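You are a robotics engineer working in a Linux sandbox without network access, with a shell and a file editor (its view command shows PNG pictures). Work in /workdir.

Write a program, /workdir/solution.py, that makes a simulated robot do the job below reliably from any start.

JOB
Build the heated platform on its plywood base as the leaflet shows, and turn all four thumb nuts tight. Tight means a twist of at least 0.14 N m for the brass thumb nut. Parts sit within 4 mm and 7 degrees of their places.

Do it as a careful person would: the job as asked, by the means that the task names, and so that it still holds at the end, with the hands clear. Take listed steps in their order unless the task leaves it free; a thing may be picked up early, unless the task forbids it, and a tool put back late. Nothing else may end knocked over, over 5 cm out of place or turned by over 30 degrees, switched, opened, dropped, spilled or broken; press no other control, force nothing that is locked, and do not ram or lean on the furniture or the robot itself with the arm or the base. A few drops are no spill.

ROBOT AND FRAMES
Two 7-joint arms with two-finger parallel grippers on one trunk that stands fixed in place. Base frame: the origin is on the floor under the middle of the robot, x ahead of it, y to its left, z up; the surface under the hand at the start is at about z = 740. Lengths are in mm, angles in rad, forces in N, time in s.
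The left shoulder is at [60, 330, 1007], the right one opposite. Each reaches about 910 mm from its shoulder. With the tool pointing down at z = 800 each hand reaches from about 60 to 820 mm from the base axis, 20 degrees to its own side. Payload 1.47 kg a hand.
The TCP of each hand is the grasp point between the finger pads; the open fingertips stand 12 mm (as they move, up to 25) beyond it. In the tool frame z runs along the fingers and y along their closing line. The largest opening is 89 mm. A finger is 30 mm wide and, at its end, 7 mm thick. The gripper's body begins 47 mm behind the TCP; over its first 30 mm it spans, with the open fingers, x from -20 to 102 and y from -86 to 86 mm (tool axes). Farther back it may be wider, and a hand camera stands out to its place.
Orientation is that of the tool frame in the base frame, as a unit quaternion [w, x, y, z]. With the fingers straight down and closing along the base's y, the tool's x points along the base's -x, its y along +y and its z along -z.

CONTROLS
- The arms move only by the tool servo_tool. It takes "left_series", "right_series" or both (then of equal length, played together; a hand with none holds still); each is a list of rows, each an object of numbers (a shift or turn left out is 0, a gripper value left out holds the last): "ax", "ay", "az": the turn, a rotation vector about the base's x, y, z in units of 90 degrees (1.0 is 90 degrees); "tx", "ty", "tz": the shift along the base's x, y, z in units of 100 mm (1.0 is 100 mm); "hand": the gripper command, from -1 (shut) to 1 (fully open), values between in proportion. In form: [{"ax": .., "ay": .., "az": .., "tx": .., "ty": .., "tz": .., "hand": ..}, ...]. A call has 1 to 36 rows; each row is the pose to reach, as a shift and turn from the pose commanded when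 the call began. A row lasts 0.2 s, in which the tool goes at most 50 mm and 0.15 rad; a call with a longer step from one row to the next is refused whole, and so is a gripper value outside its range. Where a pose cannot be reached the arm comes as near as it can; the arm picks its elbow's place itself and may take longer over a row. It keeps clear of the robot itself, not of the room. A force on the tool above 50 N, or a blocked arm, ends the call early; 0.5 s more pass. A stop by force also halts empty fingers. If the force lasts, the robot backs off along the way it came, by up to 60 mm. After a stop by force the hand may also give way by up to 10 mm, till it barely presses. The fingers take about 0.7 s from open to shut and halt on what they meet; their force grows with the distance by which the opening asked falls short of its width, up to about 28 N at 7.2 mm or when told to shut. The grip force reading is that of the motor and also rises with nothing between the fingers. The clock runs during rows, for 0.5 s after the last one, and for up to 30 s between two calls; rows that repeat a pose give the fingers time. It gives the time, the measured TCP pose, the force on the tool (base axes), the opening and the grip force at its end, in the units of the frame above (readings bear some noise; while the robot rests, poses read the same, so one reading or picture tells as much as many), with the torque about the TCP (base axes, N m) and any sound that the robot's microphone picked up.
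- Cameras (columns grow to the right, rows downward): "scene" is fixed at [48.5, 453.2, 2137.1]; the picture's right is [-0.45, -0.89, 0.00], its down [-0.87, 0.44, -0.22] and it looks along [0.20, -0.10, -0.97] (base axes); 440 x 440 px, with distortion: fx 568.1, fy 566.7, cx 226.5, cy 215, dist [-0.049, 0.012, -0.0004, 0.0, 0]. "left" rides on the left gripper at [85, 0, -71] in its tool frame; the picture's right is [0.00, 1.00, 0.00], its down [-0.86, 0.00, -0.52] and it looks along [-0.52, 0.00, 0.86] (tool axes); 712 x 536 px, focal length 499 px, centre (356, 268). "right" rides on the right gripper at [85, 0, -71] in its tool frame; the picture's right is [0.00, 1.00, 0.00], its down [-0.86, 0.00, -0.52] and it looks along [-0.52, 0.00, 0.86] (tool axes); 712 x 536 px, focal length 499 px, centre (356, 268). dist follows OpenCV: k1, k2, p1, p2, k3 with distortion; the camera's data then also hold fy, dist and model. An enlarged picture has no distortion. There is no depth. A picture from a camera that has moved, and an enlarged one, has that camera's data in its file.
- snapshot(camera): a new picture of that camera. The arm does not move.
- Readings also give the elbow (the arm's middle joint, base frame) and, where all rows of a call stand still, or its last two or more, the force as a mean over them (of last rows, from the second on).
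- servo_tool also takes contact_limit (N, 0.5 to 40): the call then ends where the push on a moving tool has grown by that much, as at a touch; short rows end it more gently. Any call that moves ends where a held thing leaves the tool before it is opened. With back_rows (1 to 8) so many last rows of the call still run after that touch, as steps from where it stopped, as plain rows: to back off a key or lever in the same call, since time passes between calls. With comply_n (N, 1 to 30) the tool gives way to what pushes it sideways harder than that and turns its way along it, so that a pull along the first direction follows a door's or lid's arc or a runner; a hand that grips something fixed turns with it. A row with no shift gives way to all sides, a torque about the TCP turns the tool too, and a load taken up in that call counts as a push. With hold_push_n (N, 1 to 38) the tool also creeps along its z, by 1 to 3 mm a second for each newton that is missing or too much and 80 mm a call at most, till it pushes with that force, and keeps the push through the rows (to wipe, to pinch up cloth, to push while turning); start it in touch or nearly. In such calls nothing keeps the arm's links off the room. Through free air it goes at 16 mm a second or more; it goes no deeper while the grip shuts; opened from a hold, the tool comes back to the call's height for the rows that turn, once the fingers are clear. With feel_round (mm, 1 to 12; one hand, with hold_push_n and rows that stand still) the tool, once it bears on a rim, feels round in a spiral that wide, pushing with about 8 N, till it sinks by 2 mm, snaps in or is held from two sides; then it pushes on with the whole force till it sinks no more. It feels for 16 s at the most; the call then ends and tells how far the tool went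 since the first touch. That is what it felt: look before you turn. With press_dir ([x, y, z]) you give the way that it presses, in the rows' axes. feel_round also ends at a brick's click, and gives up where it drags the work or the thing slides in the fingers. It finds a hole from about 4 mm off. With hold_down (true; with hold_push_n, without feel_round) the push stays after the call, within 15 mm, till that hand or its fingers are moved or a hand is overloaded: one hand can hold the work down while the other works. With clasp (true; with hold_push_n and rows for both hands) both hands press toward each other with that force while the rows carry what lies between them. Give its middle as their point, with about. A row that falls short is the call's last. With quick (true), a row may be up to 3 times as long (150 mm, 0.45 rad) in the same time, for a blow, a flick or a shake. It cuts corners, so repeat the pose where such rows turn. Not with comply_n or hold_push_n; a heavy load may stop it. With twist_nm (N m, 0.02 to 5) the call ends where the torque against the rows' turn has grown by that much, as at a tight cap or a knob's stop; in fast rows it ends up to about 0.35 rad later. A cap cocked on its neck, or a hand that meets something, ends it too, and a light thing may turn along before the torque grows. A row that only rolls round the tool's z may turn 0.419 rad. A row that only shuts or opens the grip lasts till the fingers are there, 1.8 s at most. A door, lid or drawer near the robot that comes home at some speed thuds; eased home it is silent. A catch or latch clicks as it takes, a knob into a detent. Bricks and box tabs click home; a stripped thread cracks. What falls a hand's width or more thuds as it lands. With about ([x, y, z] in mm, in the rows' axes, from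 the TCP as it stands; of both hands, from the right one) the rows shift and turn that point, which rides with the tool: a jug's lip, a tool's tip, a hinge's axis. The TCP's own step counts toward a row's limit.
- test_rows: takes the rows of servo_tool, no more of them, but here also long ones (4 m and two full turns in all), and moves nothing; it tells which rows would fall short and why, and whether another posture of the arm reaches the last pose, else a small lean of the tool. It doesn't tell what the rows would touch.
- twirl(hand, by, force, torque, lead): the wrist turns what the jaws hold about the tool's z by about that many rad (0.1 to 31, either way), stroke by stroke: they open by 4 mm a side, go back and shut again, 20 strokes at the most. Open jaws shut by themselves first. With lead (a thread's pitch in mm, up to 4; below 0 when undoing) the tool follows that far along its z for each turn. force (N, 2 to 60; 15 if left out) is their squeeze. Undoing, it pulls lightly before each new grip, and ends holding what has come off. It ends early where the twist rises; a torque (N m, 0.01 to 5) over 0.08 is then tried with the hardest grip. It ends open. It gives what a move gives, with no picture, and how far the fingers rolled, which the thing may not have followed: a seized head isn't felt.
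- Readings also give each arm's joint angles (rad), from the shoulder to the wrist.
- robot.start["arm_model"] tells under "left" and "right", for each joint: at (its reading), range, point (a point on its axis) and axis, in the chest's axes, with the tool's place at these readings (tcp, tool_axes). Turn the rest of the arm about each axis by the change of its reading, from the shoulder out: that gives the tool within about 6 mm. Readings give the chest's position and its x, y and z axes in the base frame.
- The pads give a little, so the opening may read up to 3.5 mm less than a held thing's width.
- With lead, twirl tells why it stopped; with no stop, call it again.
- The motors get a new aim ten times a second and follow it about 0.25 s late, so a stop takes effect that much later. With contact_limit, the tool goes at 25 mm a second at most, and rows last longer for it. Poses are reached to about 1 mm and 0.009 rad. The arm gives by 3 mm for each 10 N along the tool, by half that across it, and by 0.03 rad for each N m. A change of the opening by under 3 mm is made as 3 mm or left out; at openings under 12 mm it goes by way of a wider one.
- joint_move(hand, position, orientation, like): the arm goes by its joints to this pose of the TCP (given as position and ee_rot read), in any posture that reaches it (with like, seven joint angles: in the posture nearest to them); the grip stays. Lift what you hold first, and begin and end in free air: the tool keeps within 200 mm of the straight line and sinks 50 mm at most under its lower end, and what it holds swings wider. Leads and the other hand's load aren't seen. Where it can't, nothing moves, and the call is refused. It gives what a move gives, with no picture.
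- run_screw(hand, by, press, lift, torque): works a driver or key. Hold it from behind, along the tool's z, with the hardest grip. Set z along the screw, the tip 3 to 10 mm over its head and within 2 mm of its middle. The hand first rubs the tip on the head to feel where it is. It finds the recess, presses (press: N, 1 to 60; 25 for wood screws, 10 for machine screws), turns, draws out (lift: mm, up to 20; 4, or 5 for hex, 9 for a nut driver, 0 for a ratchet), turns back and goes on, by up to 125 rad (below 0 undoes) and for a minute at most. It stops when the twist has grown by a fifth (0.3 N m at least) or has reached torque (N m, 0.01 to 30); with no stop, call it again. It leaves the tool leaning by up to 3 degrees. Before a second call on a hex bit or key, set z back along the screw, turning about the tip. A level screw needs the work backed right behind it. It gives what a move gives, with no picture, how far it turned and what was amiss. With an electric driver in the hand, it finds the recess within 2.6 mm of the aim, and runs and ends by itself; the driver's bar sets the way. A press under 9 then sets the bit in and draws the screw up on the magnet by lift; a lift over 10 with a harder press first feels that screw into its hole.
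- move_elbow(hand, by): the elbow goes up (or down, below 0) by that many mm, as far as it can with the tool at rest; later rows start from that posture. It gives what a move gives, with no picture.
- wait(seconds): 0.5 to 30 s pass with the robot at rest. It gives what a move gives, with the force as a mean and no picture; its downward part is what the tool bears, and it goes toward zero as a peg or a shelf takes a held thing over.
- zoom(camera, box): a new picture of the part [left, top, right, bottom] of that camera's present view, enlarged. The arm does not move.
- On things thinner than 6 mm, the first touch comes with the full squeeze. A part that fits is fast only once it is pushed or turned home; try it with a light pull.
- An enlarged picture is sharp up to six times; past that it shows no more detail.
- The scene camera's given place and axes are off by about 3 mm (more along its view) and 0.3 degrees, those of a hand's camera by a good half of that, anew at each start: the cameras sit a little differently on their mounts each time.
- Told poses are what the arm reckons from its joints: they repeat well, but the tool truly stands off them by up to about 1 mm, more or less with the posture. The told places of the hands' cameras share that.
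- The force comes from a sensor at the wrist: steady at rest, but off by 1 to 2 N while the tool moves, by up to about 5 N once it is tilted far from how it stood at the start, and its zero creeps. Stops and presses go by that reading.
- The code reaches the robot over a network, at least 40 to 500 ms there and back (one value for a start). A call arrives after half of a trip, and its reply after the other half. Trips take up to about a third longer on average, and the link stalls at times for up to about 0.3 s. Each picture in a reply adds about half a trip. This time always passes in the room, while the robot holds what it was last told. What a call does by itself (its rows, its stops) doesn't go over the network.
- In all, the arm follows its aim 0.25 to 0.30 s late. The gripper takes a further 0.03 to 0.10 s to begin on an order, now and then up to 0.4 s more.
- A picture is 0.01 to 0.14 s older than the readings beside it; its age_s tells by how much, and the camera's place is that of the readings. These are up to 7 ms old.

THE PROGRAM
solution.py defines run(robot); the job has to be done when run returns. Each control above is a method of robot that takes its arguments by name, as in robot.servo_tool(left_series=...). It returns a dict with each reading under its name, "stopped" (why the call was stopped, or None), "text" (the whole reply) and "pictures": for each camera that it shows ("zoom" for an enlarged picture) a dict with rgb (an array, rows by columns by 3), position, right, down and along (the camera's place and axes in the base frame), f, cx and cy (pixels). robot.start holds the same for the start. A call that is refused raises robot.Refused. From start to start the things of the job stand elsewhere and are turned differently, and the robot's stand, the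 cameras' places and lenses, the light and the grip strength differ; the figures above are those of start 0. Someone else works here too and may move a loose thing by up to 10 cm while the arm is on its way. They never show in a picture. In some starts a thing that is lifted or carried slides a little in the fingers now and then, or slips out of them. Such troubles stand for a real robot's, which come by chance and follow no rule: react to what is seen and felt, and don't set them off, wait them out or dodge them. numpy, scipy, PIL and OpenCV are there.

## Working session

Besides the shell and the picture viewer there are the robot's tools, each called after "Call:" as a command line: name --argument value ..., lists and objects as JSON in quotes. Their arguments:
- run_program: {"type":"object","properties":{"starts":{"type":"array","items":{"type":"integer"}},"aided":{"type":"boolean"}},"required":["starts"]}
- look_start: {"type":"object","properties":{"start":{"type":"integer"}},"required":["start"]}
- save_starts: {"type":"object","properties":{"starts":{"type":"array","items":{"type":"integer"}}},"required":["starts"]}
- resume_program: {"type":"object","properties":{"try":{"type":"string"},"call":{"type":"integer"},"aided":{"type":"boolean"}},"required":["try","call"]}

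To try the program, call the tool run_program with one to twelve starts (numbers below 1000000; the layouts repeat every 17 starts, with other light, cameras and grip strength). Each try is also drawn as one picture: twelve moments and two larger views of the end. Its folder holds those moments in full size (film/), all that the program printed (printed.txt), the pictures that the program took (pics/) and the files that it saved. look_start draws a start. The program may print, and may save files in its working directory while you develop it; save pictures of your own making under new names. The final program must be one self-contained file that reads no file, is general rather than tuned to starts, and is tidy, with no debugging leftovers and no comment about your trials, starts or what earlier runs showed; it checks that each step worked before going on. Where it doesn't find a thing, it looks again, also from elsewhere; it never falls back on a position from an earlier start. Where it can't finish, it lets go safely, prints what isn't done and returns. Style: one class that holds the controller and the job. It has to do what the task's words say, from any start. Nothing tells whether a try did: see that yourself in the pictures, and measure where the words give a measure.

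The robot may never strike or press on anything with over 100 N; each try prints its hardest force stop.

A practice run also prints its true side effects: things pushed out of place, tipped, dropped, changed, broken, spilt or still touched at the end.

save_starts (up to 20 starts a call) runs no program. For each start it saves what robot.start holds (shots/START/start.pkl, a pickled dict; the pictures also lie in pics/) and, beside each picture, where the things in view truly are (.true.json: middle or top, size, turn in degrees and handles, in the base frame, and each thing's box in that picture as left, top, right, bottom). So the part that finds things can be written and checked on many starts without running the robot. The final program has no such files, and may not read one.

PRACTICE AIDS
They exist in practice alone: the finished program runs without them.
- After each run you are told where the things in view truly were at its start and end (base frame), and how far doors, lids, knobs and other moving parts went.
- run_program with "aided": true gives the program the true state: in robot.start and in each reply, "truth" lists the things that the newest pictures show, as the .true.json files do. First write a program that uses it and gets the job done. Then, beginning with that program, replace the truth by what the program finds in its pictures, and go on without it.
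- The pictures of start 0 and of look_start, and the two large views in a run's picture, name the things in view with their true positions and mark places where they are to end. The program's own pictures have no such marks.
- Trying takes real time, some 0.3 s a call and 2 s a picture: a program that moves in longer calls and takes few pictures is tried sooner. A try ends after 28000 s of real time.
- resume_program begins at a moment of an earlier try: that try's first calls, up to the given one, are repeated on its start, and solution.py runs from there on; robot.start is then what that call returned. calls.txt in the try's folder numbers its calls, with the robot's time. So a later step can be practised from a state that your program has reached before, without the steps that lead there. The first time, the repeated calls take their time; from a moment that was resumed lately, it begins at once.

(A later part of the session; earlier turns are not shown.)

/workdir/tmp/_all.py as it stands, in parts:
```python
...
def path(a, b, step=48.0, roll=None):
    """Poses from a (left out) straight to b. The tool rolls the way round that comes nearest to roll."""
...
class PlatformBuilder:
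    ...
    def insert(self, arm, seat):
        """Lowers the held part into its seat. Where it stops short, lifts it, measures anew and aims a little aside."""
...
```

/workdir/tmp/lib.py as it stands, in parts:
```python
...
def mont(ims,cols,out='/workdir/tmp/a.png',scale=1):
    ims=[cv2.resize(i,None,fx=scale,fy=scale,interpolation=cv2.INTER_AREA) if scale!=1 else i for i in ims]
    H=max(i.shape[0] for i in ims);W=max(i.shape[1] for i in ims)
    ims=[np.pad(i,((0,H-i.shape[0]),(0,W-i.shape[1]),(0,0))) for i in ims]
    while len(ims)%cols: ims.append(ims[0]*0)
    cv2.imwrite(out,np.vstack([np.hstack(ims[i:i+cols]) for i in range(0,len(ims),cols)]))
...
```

View /workdir/runs/011_start22/film.png

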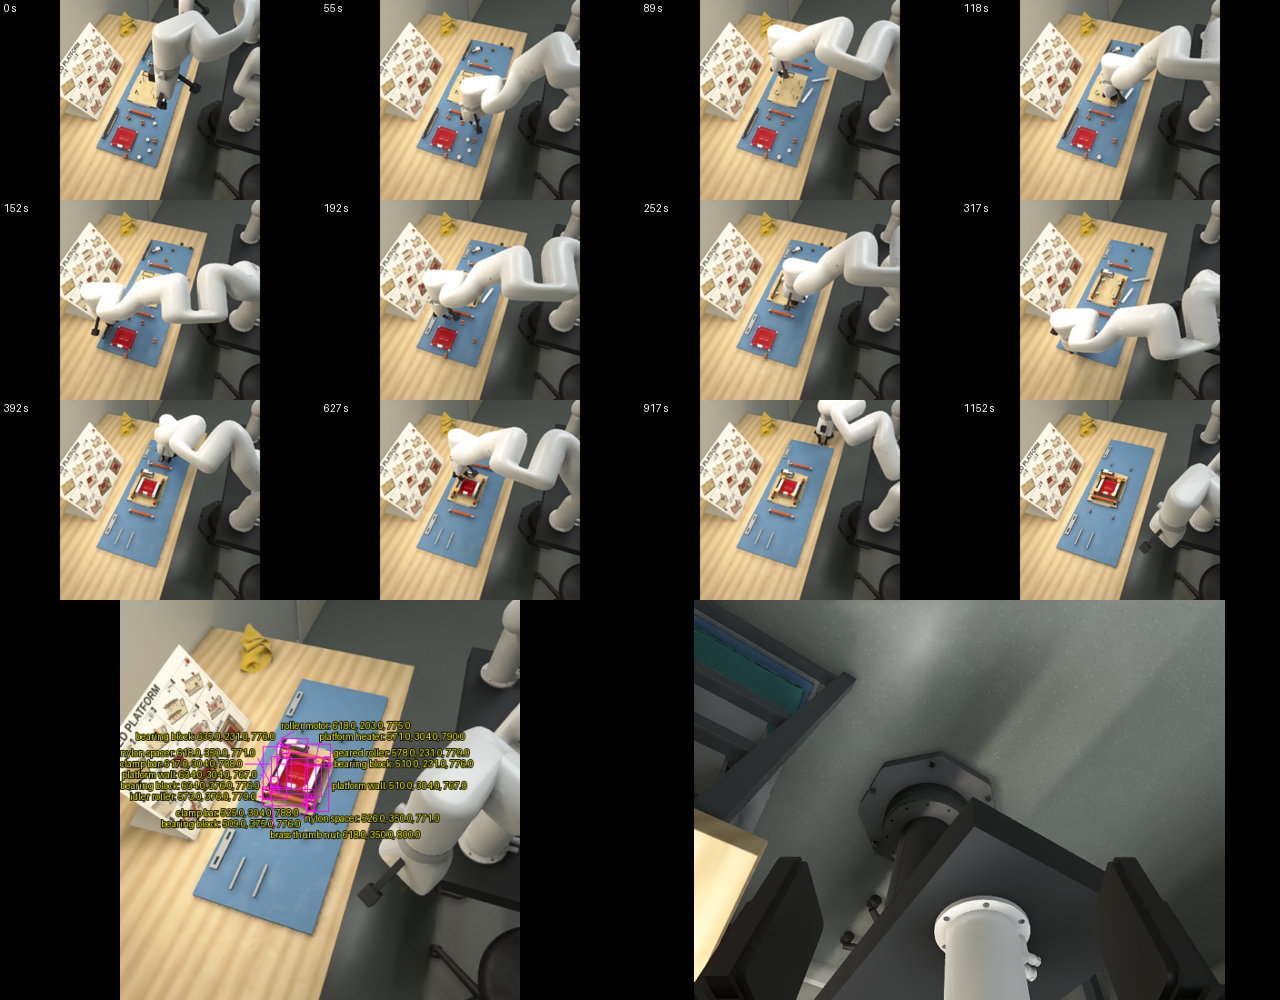

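```bash
cd /workdir && grep -h INSTALL runs/011_start18/log.txt | sed -E 's/ INSTALL//; s/\[[^]]*\] True//; s/ +/ /g; s/real.*//' | tr '\n' ';'; echo; W=200 ./lg 011_start18 226 345 | grep -v -E 'fits|TEXT' | sed -E 's/ base d\[[^]]*\] r\[[^]]*\]//' | head -70
```

```text
[25 78s] spacer 55s ;[40 104s] spacer 26s ;[55 131s] spacer 27s ;[70 157s] spacer 26s ;[85 182s] wall 24s ;[100 206s] wall 24s ;[118 232s] bearing block 25s ;[141 266s] bearing block 34s ;[174 326s] bearing block 60s ;[206 382s] bearing block 56s ;[225 412s] motor 30s ;[238 440s] heater 28s ;[343 623s] clamp bar 183s ;[357 644s] clamp bar 21s ;[374 817s] thumb nut 173s ;[440 1064s] thumb nut [46. 46. 41.6] False 247s ;
[227 421s] inspect heater [538.72 549.43 759.73] r[-0.03 -0.09 -89.99] d[-0.86 0.28 1.06] r[-0.1 0. 0.05] [0.58 0.94] tr[0.29 0.56 0.37] yaw -90.0 tilt 0
[232 430s] measure hold d[0.33 0.11 0.26] r[-0.06 -0.04 -0.04] [0.84 0.84 0.84 1.] in base [-0.35 0.83 58.45] r[-0.07 -0.55 0.08] tr[-0.18 -0.03 0.23] yaw -90
[234 436s] lower left 0.23 d[-0.26 -0.09 0.23] r[-0.07 -0.01 0.11]
[235 436s] measure hold d[0.06 0. 0.05] r[0.1 -0.16 -0.01] [0.77 0.76 0.76 0.82] in base [0.28 0.99 22.83] r[-0.08 0.03 0.05] tr[-0.21 0.53 0.43] yaw -90.0 
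[238 440s] seated True [0.91] tr[0.14 0.47 0.85] yaw -90.0 tilt 0
[238 440s] INSTALL heater [0. 0. 22.] True 28s real 919
[238 440s] choose clamp bar [466.91 374.68 753.75] direct left cost 5.1 w 14 open [24.0, 20.0] tool [-45. 0. 23.42] r[180. 0. 0.] tilts [0, 0] 0.6cpu
[240 443s] inspect clamp bar [465.96 375.96 754.14] r[0. 0.08 -2.54] d[-0.95 1.28 0.39] r[0. 0.06 0.64] [0.88 0.88] tr[0.04 0.04 0.86] yaw 177.0 tilt 0
[245 453s] measure hold d[1.93 -0.11 -2.89] r[-0.02 0.7 -0.05] [0.9 1. 1. 0.9] in base [0.96 44.99 64.93] r[-0.09 -1.23 0.21] tr[0.25 1.97 -1.67] yaw 90.0 ti
[247 458s] lower left 0.2 d[0.29 0.07 0.2] r[-0.18 0.03 0.01]
[248 458s] measure hold d[0.13 0.07 -0.4] r[-0. 0.4 0.04] [0.92 0.92 0.91 1.] in base [1.66 45.86 30.79] r[0.03 -0.51 -0.09] tr[0.02 2.06 -2.18] yaw 90.0 tilt 
[250 461s] measure hold d[0.02 -0.04 -0.14] r[-0.01 0.09 -0.01] [1. 1. 1. 0.99] in base [1.66 45.53 59.23] r[-0.03 -0.31 0.01] tr[0.51 2.27 -1.66] yaw 90.0 
[252 466s] l 12r [0.11 -0. -27.61] {cl4} 3.4s -> [569.7 299.3 812.1] F [0.3 -1. 0.5] o 14.0 28.1 stopped in row 12 
[252 466s] lower left 3.07 d[0.47 -0.28 3.07] r[-0.11 0.13 -0.08]
[254 468s] measure hold d[0.57 0.06 0.68] r[0. 0.76 0.06] [1. 1. 1. 0.99] in base [1.11 46.04 56.48] r[-0.05 -0.87 -0.24] tr[-0.1 2.44 -2.18] yaw 89.0 tilt 0
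[256 474s] l 12r [-0.01 0.08 -27.73] {cl4} 3.4s -> [569.4 299.1 812.2] F [-0.2 -0.9 0.6] o 14.0 27.7 stopped in row 12 
[256 474s] lower left 1.56 d[0.11 -0.22 1.56] r[-0.09 -0.03 -0.03]
[257 474s] measure hold d[0.24 0.02 -0.3] r[-0. 0.31 -0.02] [0.95 0.95 0.95 0.98] in base [1.94 46.12 31.02] r[0.19 -0.47 -0.09] tr[-0.2 2.64 -2.33] yaw 90.
[259 477s] measure hold d[-0.08 -0.09 -0.09] r[-0.02 0.01 -0.06] [1. 1. 1. 1.] in base [1.07 45.8 57.44] r[-0.17 -0.1 -0.17] tr[0.33 2.62 -1.71] yaw 90.0 ti
[261 480s] l 12r [0.12 -0.09 -27.58] {cl4} 1.5s -> [569.1 301.7 834.] F [0.3 0.1 0.6] o 14.0 28.4 stopped in row 3 
[261 480s] lower left 23.95 d[0.17 -0.06 23.95] r[-0.04 -0.2 0.36]
[263 481s] measure hold d[-0.03 0.04 -0.26] r[-0.01 0.36 0.04] [1. 1. 1. 0.99] in base [-1.19 46.26 56.47] r[0.15 -0.4 0.25] tr[0.07 2.37 -1.99] yaw 90.0 til
[265 487s] l 12r [0.16 0.29 -27.47] {cl4} 3.5s -> [569.5 300. 812.2] F [0. -1.1 0.2] o 14.0 27.8 stopped in row 12 
[265 487s] lower left 1.83 d[-0.04 -0.79 1.83] r[-0.11 0. -0.48]
[266 487s] measure hold d[0.25 0. -0.24] r[0.01 0.27 -0.11] [0.93 0.92 0.91 1.] in base [2.13 46.18 31.03] r[0.12 -0.43 -0.51] tr[-0.12 2.65 -2.35] yaw 89.0 
[268 489s] measure hold d[-0.21 -0.05 0.02] r[-0.02 -0.02 0.03] [1. 1. 1. 0.99] in base [0.07 46.63 57.33] r[-0.15 -0.05 -0.45] tr[-0.1 2.07 -2.] yaw 90.0 t
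[270 493s] l 12r [0.25 -0.22 -27.56] {cl4} 1.6s -> [567.9 301.4 834.] F [0.2 0.3 0.2] o 14.0 27.9 stopped in row 4 
[270 493s] lower left 23.48 d[0.31 0.1 23.48] r[-0.29 0.08 0.03]
[271 494s] TROUBLE clamp bar it does not go in
[274 501s] l 15r [0.31 -0.28 -34.45] {cl3} 3.1s -> [423.1 546.8 778.7] F [-0.2 0.3 0.3] o 14.0 28.1 stopped in row 12 
[274 501s] lower left 10.89 d[0.43 -0.13 10.89] r[0.07 0.16 0.17]
[279 506s] HUNT ['clamp bar'] -> [] [('clamp bar', '[422.67 501.89 756.08] r[-1.15 1.95 -89.92]', np.float64(0.85))] 3s
[279 506s] choose clamp bar [385.34 162.65 753.64] direct left cost 2.1 w 14 open [24.0, 20.0] tool [0. 0. 23.18] r[180. 0. 0.] tilts [0, 0] 0.5cpu
[281 513s] inspect clamp bar [384.74 164.16 754.76] r[0.04 0.07 -89.96] d[-0.61 1.51 1.12] r[0.12 0. 0.42] [1. 1.] tr[0.26 -0.16 0.24] yaw -90.0 tilt 0
[286 522s] measure hold d[0.47 0.05 -0.77] r[-0.01 0.32 -0.05] [0.88 0.79 0.78 0.89] in base [0.47 45.71 63.94] r[0.35 -0.38 -0.29] tr[0.31 0.44 -0.34] yaw 
[288 528s] lower left 0.84 d[-0.02 -0.75 0.84] r[-0.2 0.01 0.12]
[289 528s] measure hold d[0.11 -0.03 -0.17] r[0. 0.04 0.03] [0.84 0.68 0.72 0.92] in base [0.69 45.93 29.4] r[0.09 -0.38 0.13] tr[-0. 0.92 -1.01] yaw -90.0 ti
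[292 532s] seated False [0.78] tr[-0.18 0.49 -0.58] yaw -90.0 tilt 0
[292 532s] TROUBLE clamp bar it did not stay in its seat
[292 532s] choose clamp bar [569.18 253.51 788.58] direct left cost 1.9 w 14 open [24.0, 20.0] tool [0. 0. 24.15] r[180. 0. 0.] tilts [3, 0] 1.4cpu
[294 535s] inspect clamp bar [569.15 253.59 788.68] r[2.19 -2.48 -89.72] d[-0.03 0.09 0.1] r[-0.05 0.01 -0.03] [0.76 0.76 0.71 0.71 0.78 0.78 0.73 0.73] tr[-0.15 0.41 -0.68] yaw -90.0 tilt 0
[299 543s] measure hold d[0.68 -0.09 -0.3] r[-0.08 0.62 -0.08] [0.84 0.78 0.79 0.95] in base [0.34 46.11 64.36] r[-0.11 -0.69 0.22] tr[-0.27 0.31 -0.84] ya
[301 549s] l 12r [0. 0.04 -27.61] {cl4} 3.3s -> [569.1 253.1 814.1] F [-0.1 0.2 0.3] o 14.0 27.9 stopped in row 12 
[301 549s] lower left 1.76 d[0.07 -0.59 1.76] r[-0.2 0.06 -0.01]
[302 549s] measure hold d[0.46 -0.04 -0.6] r[-0.02 0.43 0.02] [0.79 0.73 0.62 0.9] in base [2.03 46.36 31.2] r[-0.12 -0.55 -0.07] tr[-0.24 1.08 -1.44] yaw 
[304 552s] measure hold d[0.14 0.03 -0.24] r[-0.06 0.11 -0.01] [0.8 0.81 0.79 0.91] in base [0.91 46.44 57.72] r[-0.13 -0.71 -0.05] tr[-0.03 1.1 -1.68] yaw -
[306 557s] l 12r [-0.25 0.02 -27.5] {cl4} 3.3s -> [568.3 253.3 814.4] F [0.2 -0.4 0.6] o 14.0 28.1 stopped in row 12 
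[306 557s] lower left 2.42 d[-0.12 -0.57 2.42] r[0.13 -0.21 0.13]
[308 559s] measure hold d[-0.04 0.02 0.04] r[-0.02 0.21 -0.01] [0.77 0.79 0.81 0.94] in base [-0.35 45.81 57.57] r[0.28 -0.12 0.02] tr[-0.48 1.34 -1.34] yaw
[310 564s] l 12r [-0.14 -0.09 -27.63] {cl4} 3.3s -> [568.5 253.3 814.6] F [0. 0. 0.3] o 14.0 28.1 stopped in row 12 
[310 564s] lower left 2.77 d[-0. -0.14 2.77] r[0.18 0.18 0.04]
[312 566s] measure hold d[0.02 0. -0.04] r[-0.02 0.02 -0.02] [0.81 0.78 0.78 0.88] in base [0.82 45.93 57.69] r[-0.11 0.21 0.04] tr[-0.43 1.23 -1.18] yaw 
[314 570s] l 12r [0.19 0.05 -27.63] {cl4} 1.4s -> [568.3 255.1 835.6] F [0.2 0.2 0.4] o 14.0 27.9 stopped in row 3 
[314 570s] lower left 24.09 d[-0.03 -0.23 24.09] r[-0.14 -0.11 -0.42]
[316 571s] measure hold d[-0.01 0.02 0.03] r[-0.02 0.15 0.02] [0.81 0.79 0.79 0.91] in base [-1.12 46.13 56.22] r[0.17 -0.27 -0.49] tr[-0.25 2.04 -1.05] yaw 
[318 576s] l 12r [-0.19 -0.18 -27.57] {cl4} 3.3s -> [568.8 253.3 814.2] F [0.6 -1.1 0.6] o 14.0 27.5 stopped in row 12 
[318 576s] lower left 2.32 d[0.04 -0.4 2.32] r[-0.22 0.2 0.19]
[320 578s] measure hold d[-0.07 -0. 0.07] r[-0. -0.04 -0.02] [0.79 0.79 0.79 0.9] in base [-0.14 46.17 56.81] r[-0.12 -0.06 0.02] tr[-0.71 1.59 -1.67] yaw -90.0 
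[322 584s] l 12r [0.03 -0.26 -27.64] {cl4} 3.4s -> [567.9 253.5 814.2] F [0.5 -0.5 1.2] o 14.0 27.8 stopped in row 12 
[322 584s] lower left 2.21 d[0.32 -0.58 2.21] r[-0.29 0.06 0.04]
[323 586s] TROUBLE clamp bar it does not go in
[326 593s] l 15r [0.25 0.09 -33.96] {cl3} 3.1s -> [496. -66.3 781.] F [0.2 0.5 0.6] o 14.0 27.8 stopped in row 11 
[326 593s] lower left 11.82 d[0.11 0.44 11.82] r[0.11 -0.12 -0.09]
[330 597s] HUNT ['clamp bar'] -> [] [('clamp bar', '[496.13 -64.48 753.84] r[-0. -0. -89.79]', np.float64(0.8))] 2s
[330 597s] choose clamp bar [422.67 501.89 756.08] direct left cost 2.0 w 14 open [24.0, 20.0] tool [0. 0. 23.18] r[180. 0. 0.] tilts [2, 0] 0.6cpu
[332 604s] inspect clamp bar [422.6 502.22 755.56] r[-1.36 1.74 -89.89] d[-0.07 0.33 -0.52] r[-0.27 0. 0.04] [0.92 0.86] tr[0.4 -0.22 -0.56] yaw 90.0 tilt 0
[337 613s] measure hold d[1.11 0.06 -0.19] r[0.07 0.65 -0.1] [0.86 0.81 0.79 0.94] in base [0.48 46.07 63.47] r[0.06 -0.89 0.08] tr[-0.15 1.67 -1.34] yaw 
[339 619s] l 12r [-0.17 -0.04 -27.69] {cl4} 3.4s -> [568.5 253.5 813.1] F [-0.1 0.2 0.6] o 14.0 27.4 stopped in row 12 
[339 619s] lower left 1.46 d[0.31 -0.35 1.46] r[-0.14 0.06 0.07]
[340 619s] measure hold d[0.13 -0.02 -0.16] r[0.01 0.14 0.06] [0.77 0.64 0.64 0.94] in base [0.5 46.43 30.16] r[0.01 -0.37 -0.] tr[0.56 1.75 -1.1] yaw 90.0 til
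```

```bash
cd /workdir && W=220 ./lg 011_start18 375 398 a | grep -v -E 'choose' | sed -E "s/ base d\[[^]]*\] r\[[^]]*\]//; s/\{'by.*\} //" | head -40; for r in 12 22; do grep -h -E 'TEXT.*rolled|seated|lower left' runs/011_start$r/log.txt | sed -E 's/.*TEXT //; s/fingers rolled//; s/the twist at the wrist//; s/ +/ /g; s/\| strokes//; s/d\[.*//; s/truth.*//; s/no $//' | tail -26 | tr '\n' ';'; echo; done; python3 - <<'E'
import sys; sys.path.insert(0,'tmp')
from lib import *
f=lambda r,n:cv2.imread(f'runs/011_start{r}/v/{n}')
mont([f(18,'397.jpg'),f(18,'374.jpg'),f(18,'286.jpg'),f(18,'245.jpg')],2,scale=0.9)
E
```

```text
[375 822s] l 13r [-202.01 -258.34 -42.07] h-0.28 4.8s -> [365.2 40.6 816.8] F [0.3 0.4 0.1] o 31.7 0.1 
[376 822s] inspect thumb nut [366.43 39.8 756.58] r[0. 0.01 0.] d[0.49 -0.76 0.09] r[-0.01 0. 0.] [0.89 0.87] no truth
[377 826s] l 9r [0.87 -0.78 -39.95] {cl7} 3.3s -> [367.2 40.2 777.1] F [0.3 0.4 0.] o 31.7 0.1 
[378 827s] l 1r [0. 0. 0.] h-1.00 1.2s -> [367.2 40.2 776.9] F [0.2 0.5 0.2] o 21.6 28.0 
[379 828s] l 3r [0. 0. 12.] {cl15} 1.5s -> [366.9 40.5 788.8] F [0.3 0.5 -0.3] o 21.6 27.9 
[380 831s] l 10r [203.37 169.63 57.71] 2.8s -> [570.4 210.3 846.8] F [0.4 0.5 -0.3] o 20.8 28.4 
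[382 831s] measure hold d[-0.29 -0.03 -1.2] r[0.01 -0.35 0.] [0.87 0.94 0.91 0.64] in base [45.46 47.63 66.53] r[-0.57 0.22 -96.68] no truth
[383 834s] l 3r [-1.2 0.19 -8.37] {cl8} 2.7s -> [568.7 209.5 837.8] F [0.4 0.4 -0.2] o 20.8 28.1 
[384 836s] l 6r [0.03 0.12 -13.27] {cl4} 2.2s -> [569. 209.3 828.6] F [0.2 0.3 -0.1] o 20.8 27.9 stopped in row 6 
[384 836s] lower left 2.54 d[0.18 -0.63 2.54] r[0.24 -0.15 0.05]
[385 837s] l 3r [0. 0. 11.66] {cl12} 1.4s -> [569. 209.6 840.7] F [0.3 0.5 -0.5] o 20.8 28.2 
[387 837s] measure hold d[-0.09 -0. 0.11] r[0.03 0.21 0.] [0.89 0.87 0.85 0.78] in base [45.94 46.15 61.23] r[0.24 0.22 -96.66] no truth
[388 840s] l 2r [0. 0.08 -3.01] {cl8} 2.5s -> [569.2 210. 837.8] F [0.4 0.5 -0.2] o 20.8 28.1 
[389 842s] l 6r [-0.07 -0.17 -13.52] {cl4} 2.0s -> [569.2 209.4 824.3] F [0.5 -0.7 -0.8] o 20.8 28.1 
[389 842s] lower left -0.98 d[0.2 -0.13 -0.98] r[-0.45 0.08 0.09]
[391 842s] measure hold d[0.23 -0.05 -0.04] r[0.03 -0.26 0.] [0.88 0.9 0.9 0.67] in base [46.96 45.79 45.1] r[0.22 -0. -96.71] no truth
[391 842s] fits True d[-0.2 -0.96 -0.7] r[-0.14 -0.13 -0.]
[392 902s] l twirl 60.4s -> [567.6 207.5 823.3] F [0.5 0.6 0.] o 32.0 0.1 
[392 902s] TEXT fingers rolled: 17.628 | strokes: 7
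[393 971s] l twirl 68.9s -> [568.6 206.3 820.9] F [0.4 0.7 0.1] o 32.0 0.0 
[393 971s] TEXT fingers rolled: 18.85 | strokes: 7
[394 996s] l twirl 24.7s -> [568.9 206.8 820.7] F [0.5 0.6 0.] o 32.5 0.0 the twist at the wrist rose to the torque asked for
[394 996s] TEXT fingers rolled: 2.269 | strokes: 3 | stopped: the twist at the wrist rose to the torque asked for
[395 997s] l 3r [0.08 -0.64 39.99] 1.4s -> [567.7 206. 860.6] F [0.5 1. 0.1] o 32.5 0.1 
[397 997s] inspect thumb nut [567.35 206.06 801.4] r[0.18 -1.85 163.61] d[-1.38 -0.34 0.09] r[0.01 0. 0.04] [0.79 0.85] no truth
[397 997s] fits False d[-2.08 -3.4 -0.02] r[1.28 0.01 0.]
[397 997s] seated False [0.79 0.85] no truth
[397 997s] TROUBLE thumb nut it did not stay in its seat
[398 1002s] l 6r [-1.69 -1.47 2.17] h-0.28 4.3s -> [567.5 204.9 862.9] F [0.5 0.6 0.1] o 32.5 0.0 
[287 595s] lower left 0.34 ;[291 599s] seated True [0.87] ;[300 622s] lower left -0.29 ;[304 626s] seated True [0.91] ;[314 646s] lower left -0.4 ;: 19.897 : 7;: 17.977 : 8 | stopped: rose to the torque asked for;[320 789s] seated True [0.78] ;[330 809s] lower left -0.58 ;: 20.246 : 7;: 18.343 : 8 | stopped: rose to the torque asked for;[336 958s] seated True [0.83] ;[346 980s] lower left -0.82 ;: 19.024 : 7;: 19.042 : 9 | stopped: rose to the torque asked for;[352 1137s] seated True [0.84] ;[362 1159s] lower left -0.06 ;: 17.628 : 7;: 18.85 : 7;: 2.391 : 3 | stopped: rose to the torque asked for;[369 1317s] seated True [0.83] ;[380 1343s] lower left -0.54 ;[384 1347s] seated True [0.7] ;[396 1377s] lower left 0.29 ;[401 1385s] lower left 1.14 ;[405 1390s] seated True [0.79] ;
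[243 385s] seated True [0.93] ;[253 402s] lower left 0.05 ;: 20.595 : 7;: 15.708 : 6;: 1.466 : 3 | stopped: rose to the torque asked for;[260 549s] seated True [0.81] ;[270 566s] lower left -0.74 ;: 17.802 : 7;: 15.533 : 6;: 4.485 : 4 | stopped: rose to the torque asked for;[277 720s] seated True [0.8] ;[287 739s] lower left -0.17 ;: 17.628 : 7;: 18.85 : 7;: 1.466 : 3 | stopped: rose to the torque asked for;[294 894s] seated True [0.83] ;[307 930s] lower left 1.22 ;[320 949s] lower left -0.23 ;: 17.628 : 7;: 18.85 : 7;: 1.466 : 3 | stopped: rose to the torque asked for;[327 1103s] seated True [0.92] ;[338 1124s] lower left -0.61 ;[342 1126s] seated True [0.94] ;[353 1145s] lower left -0.15 ;[357 1148s] seated True [0.78] ;
```

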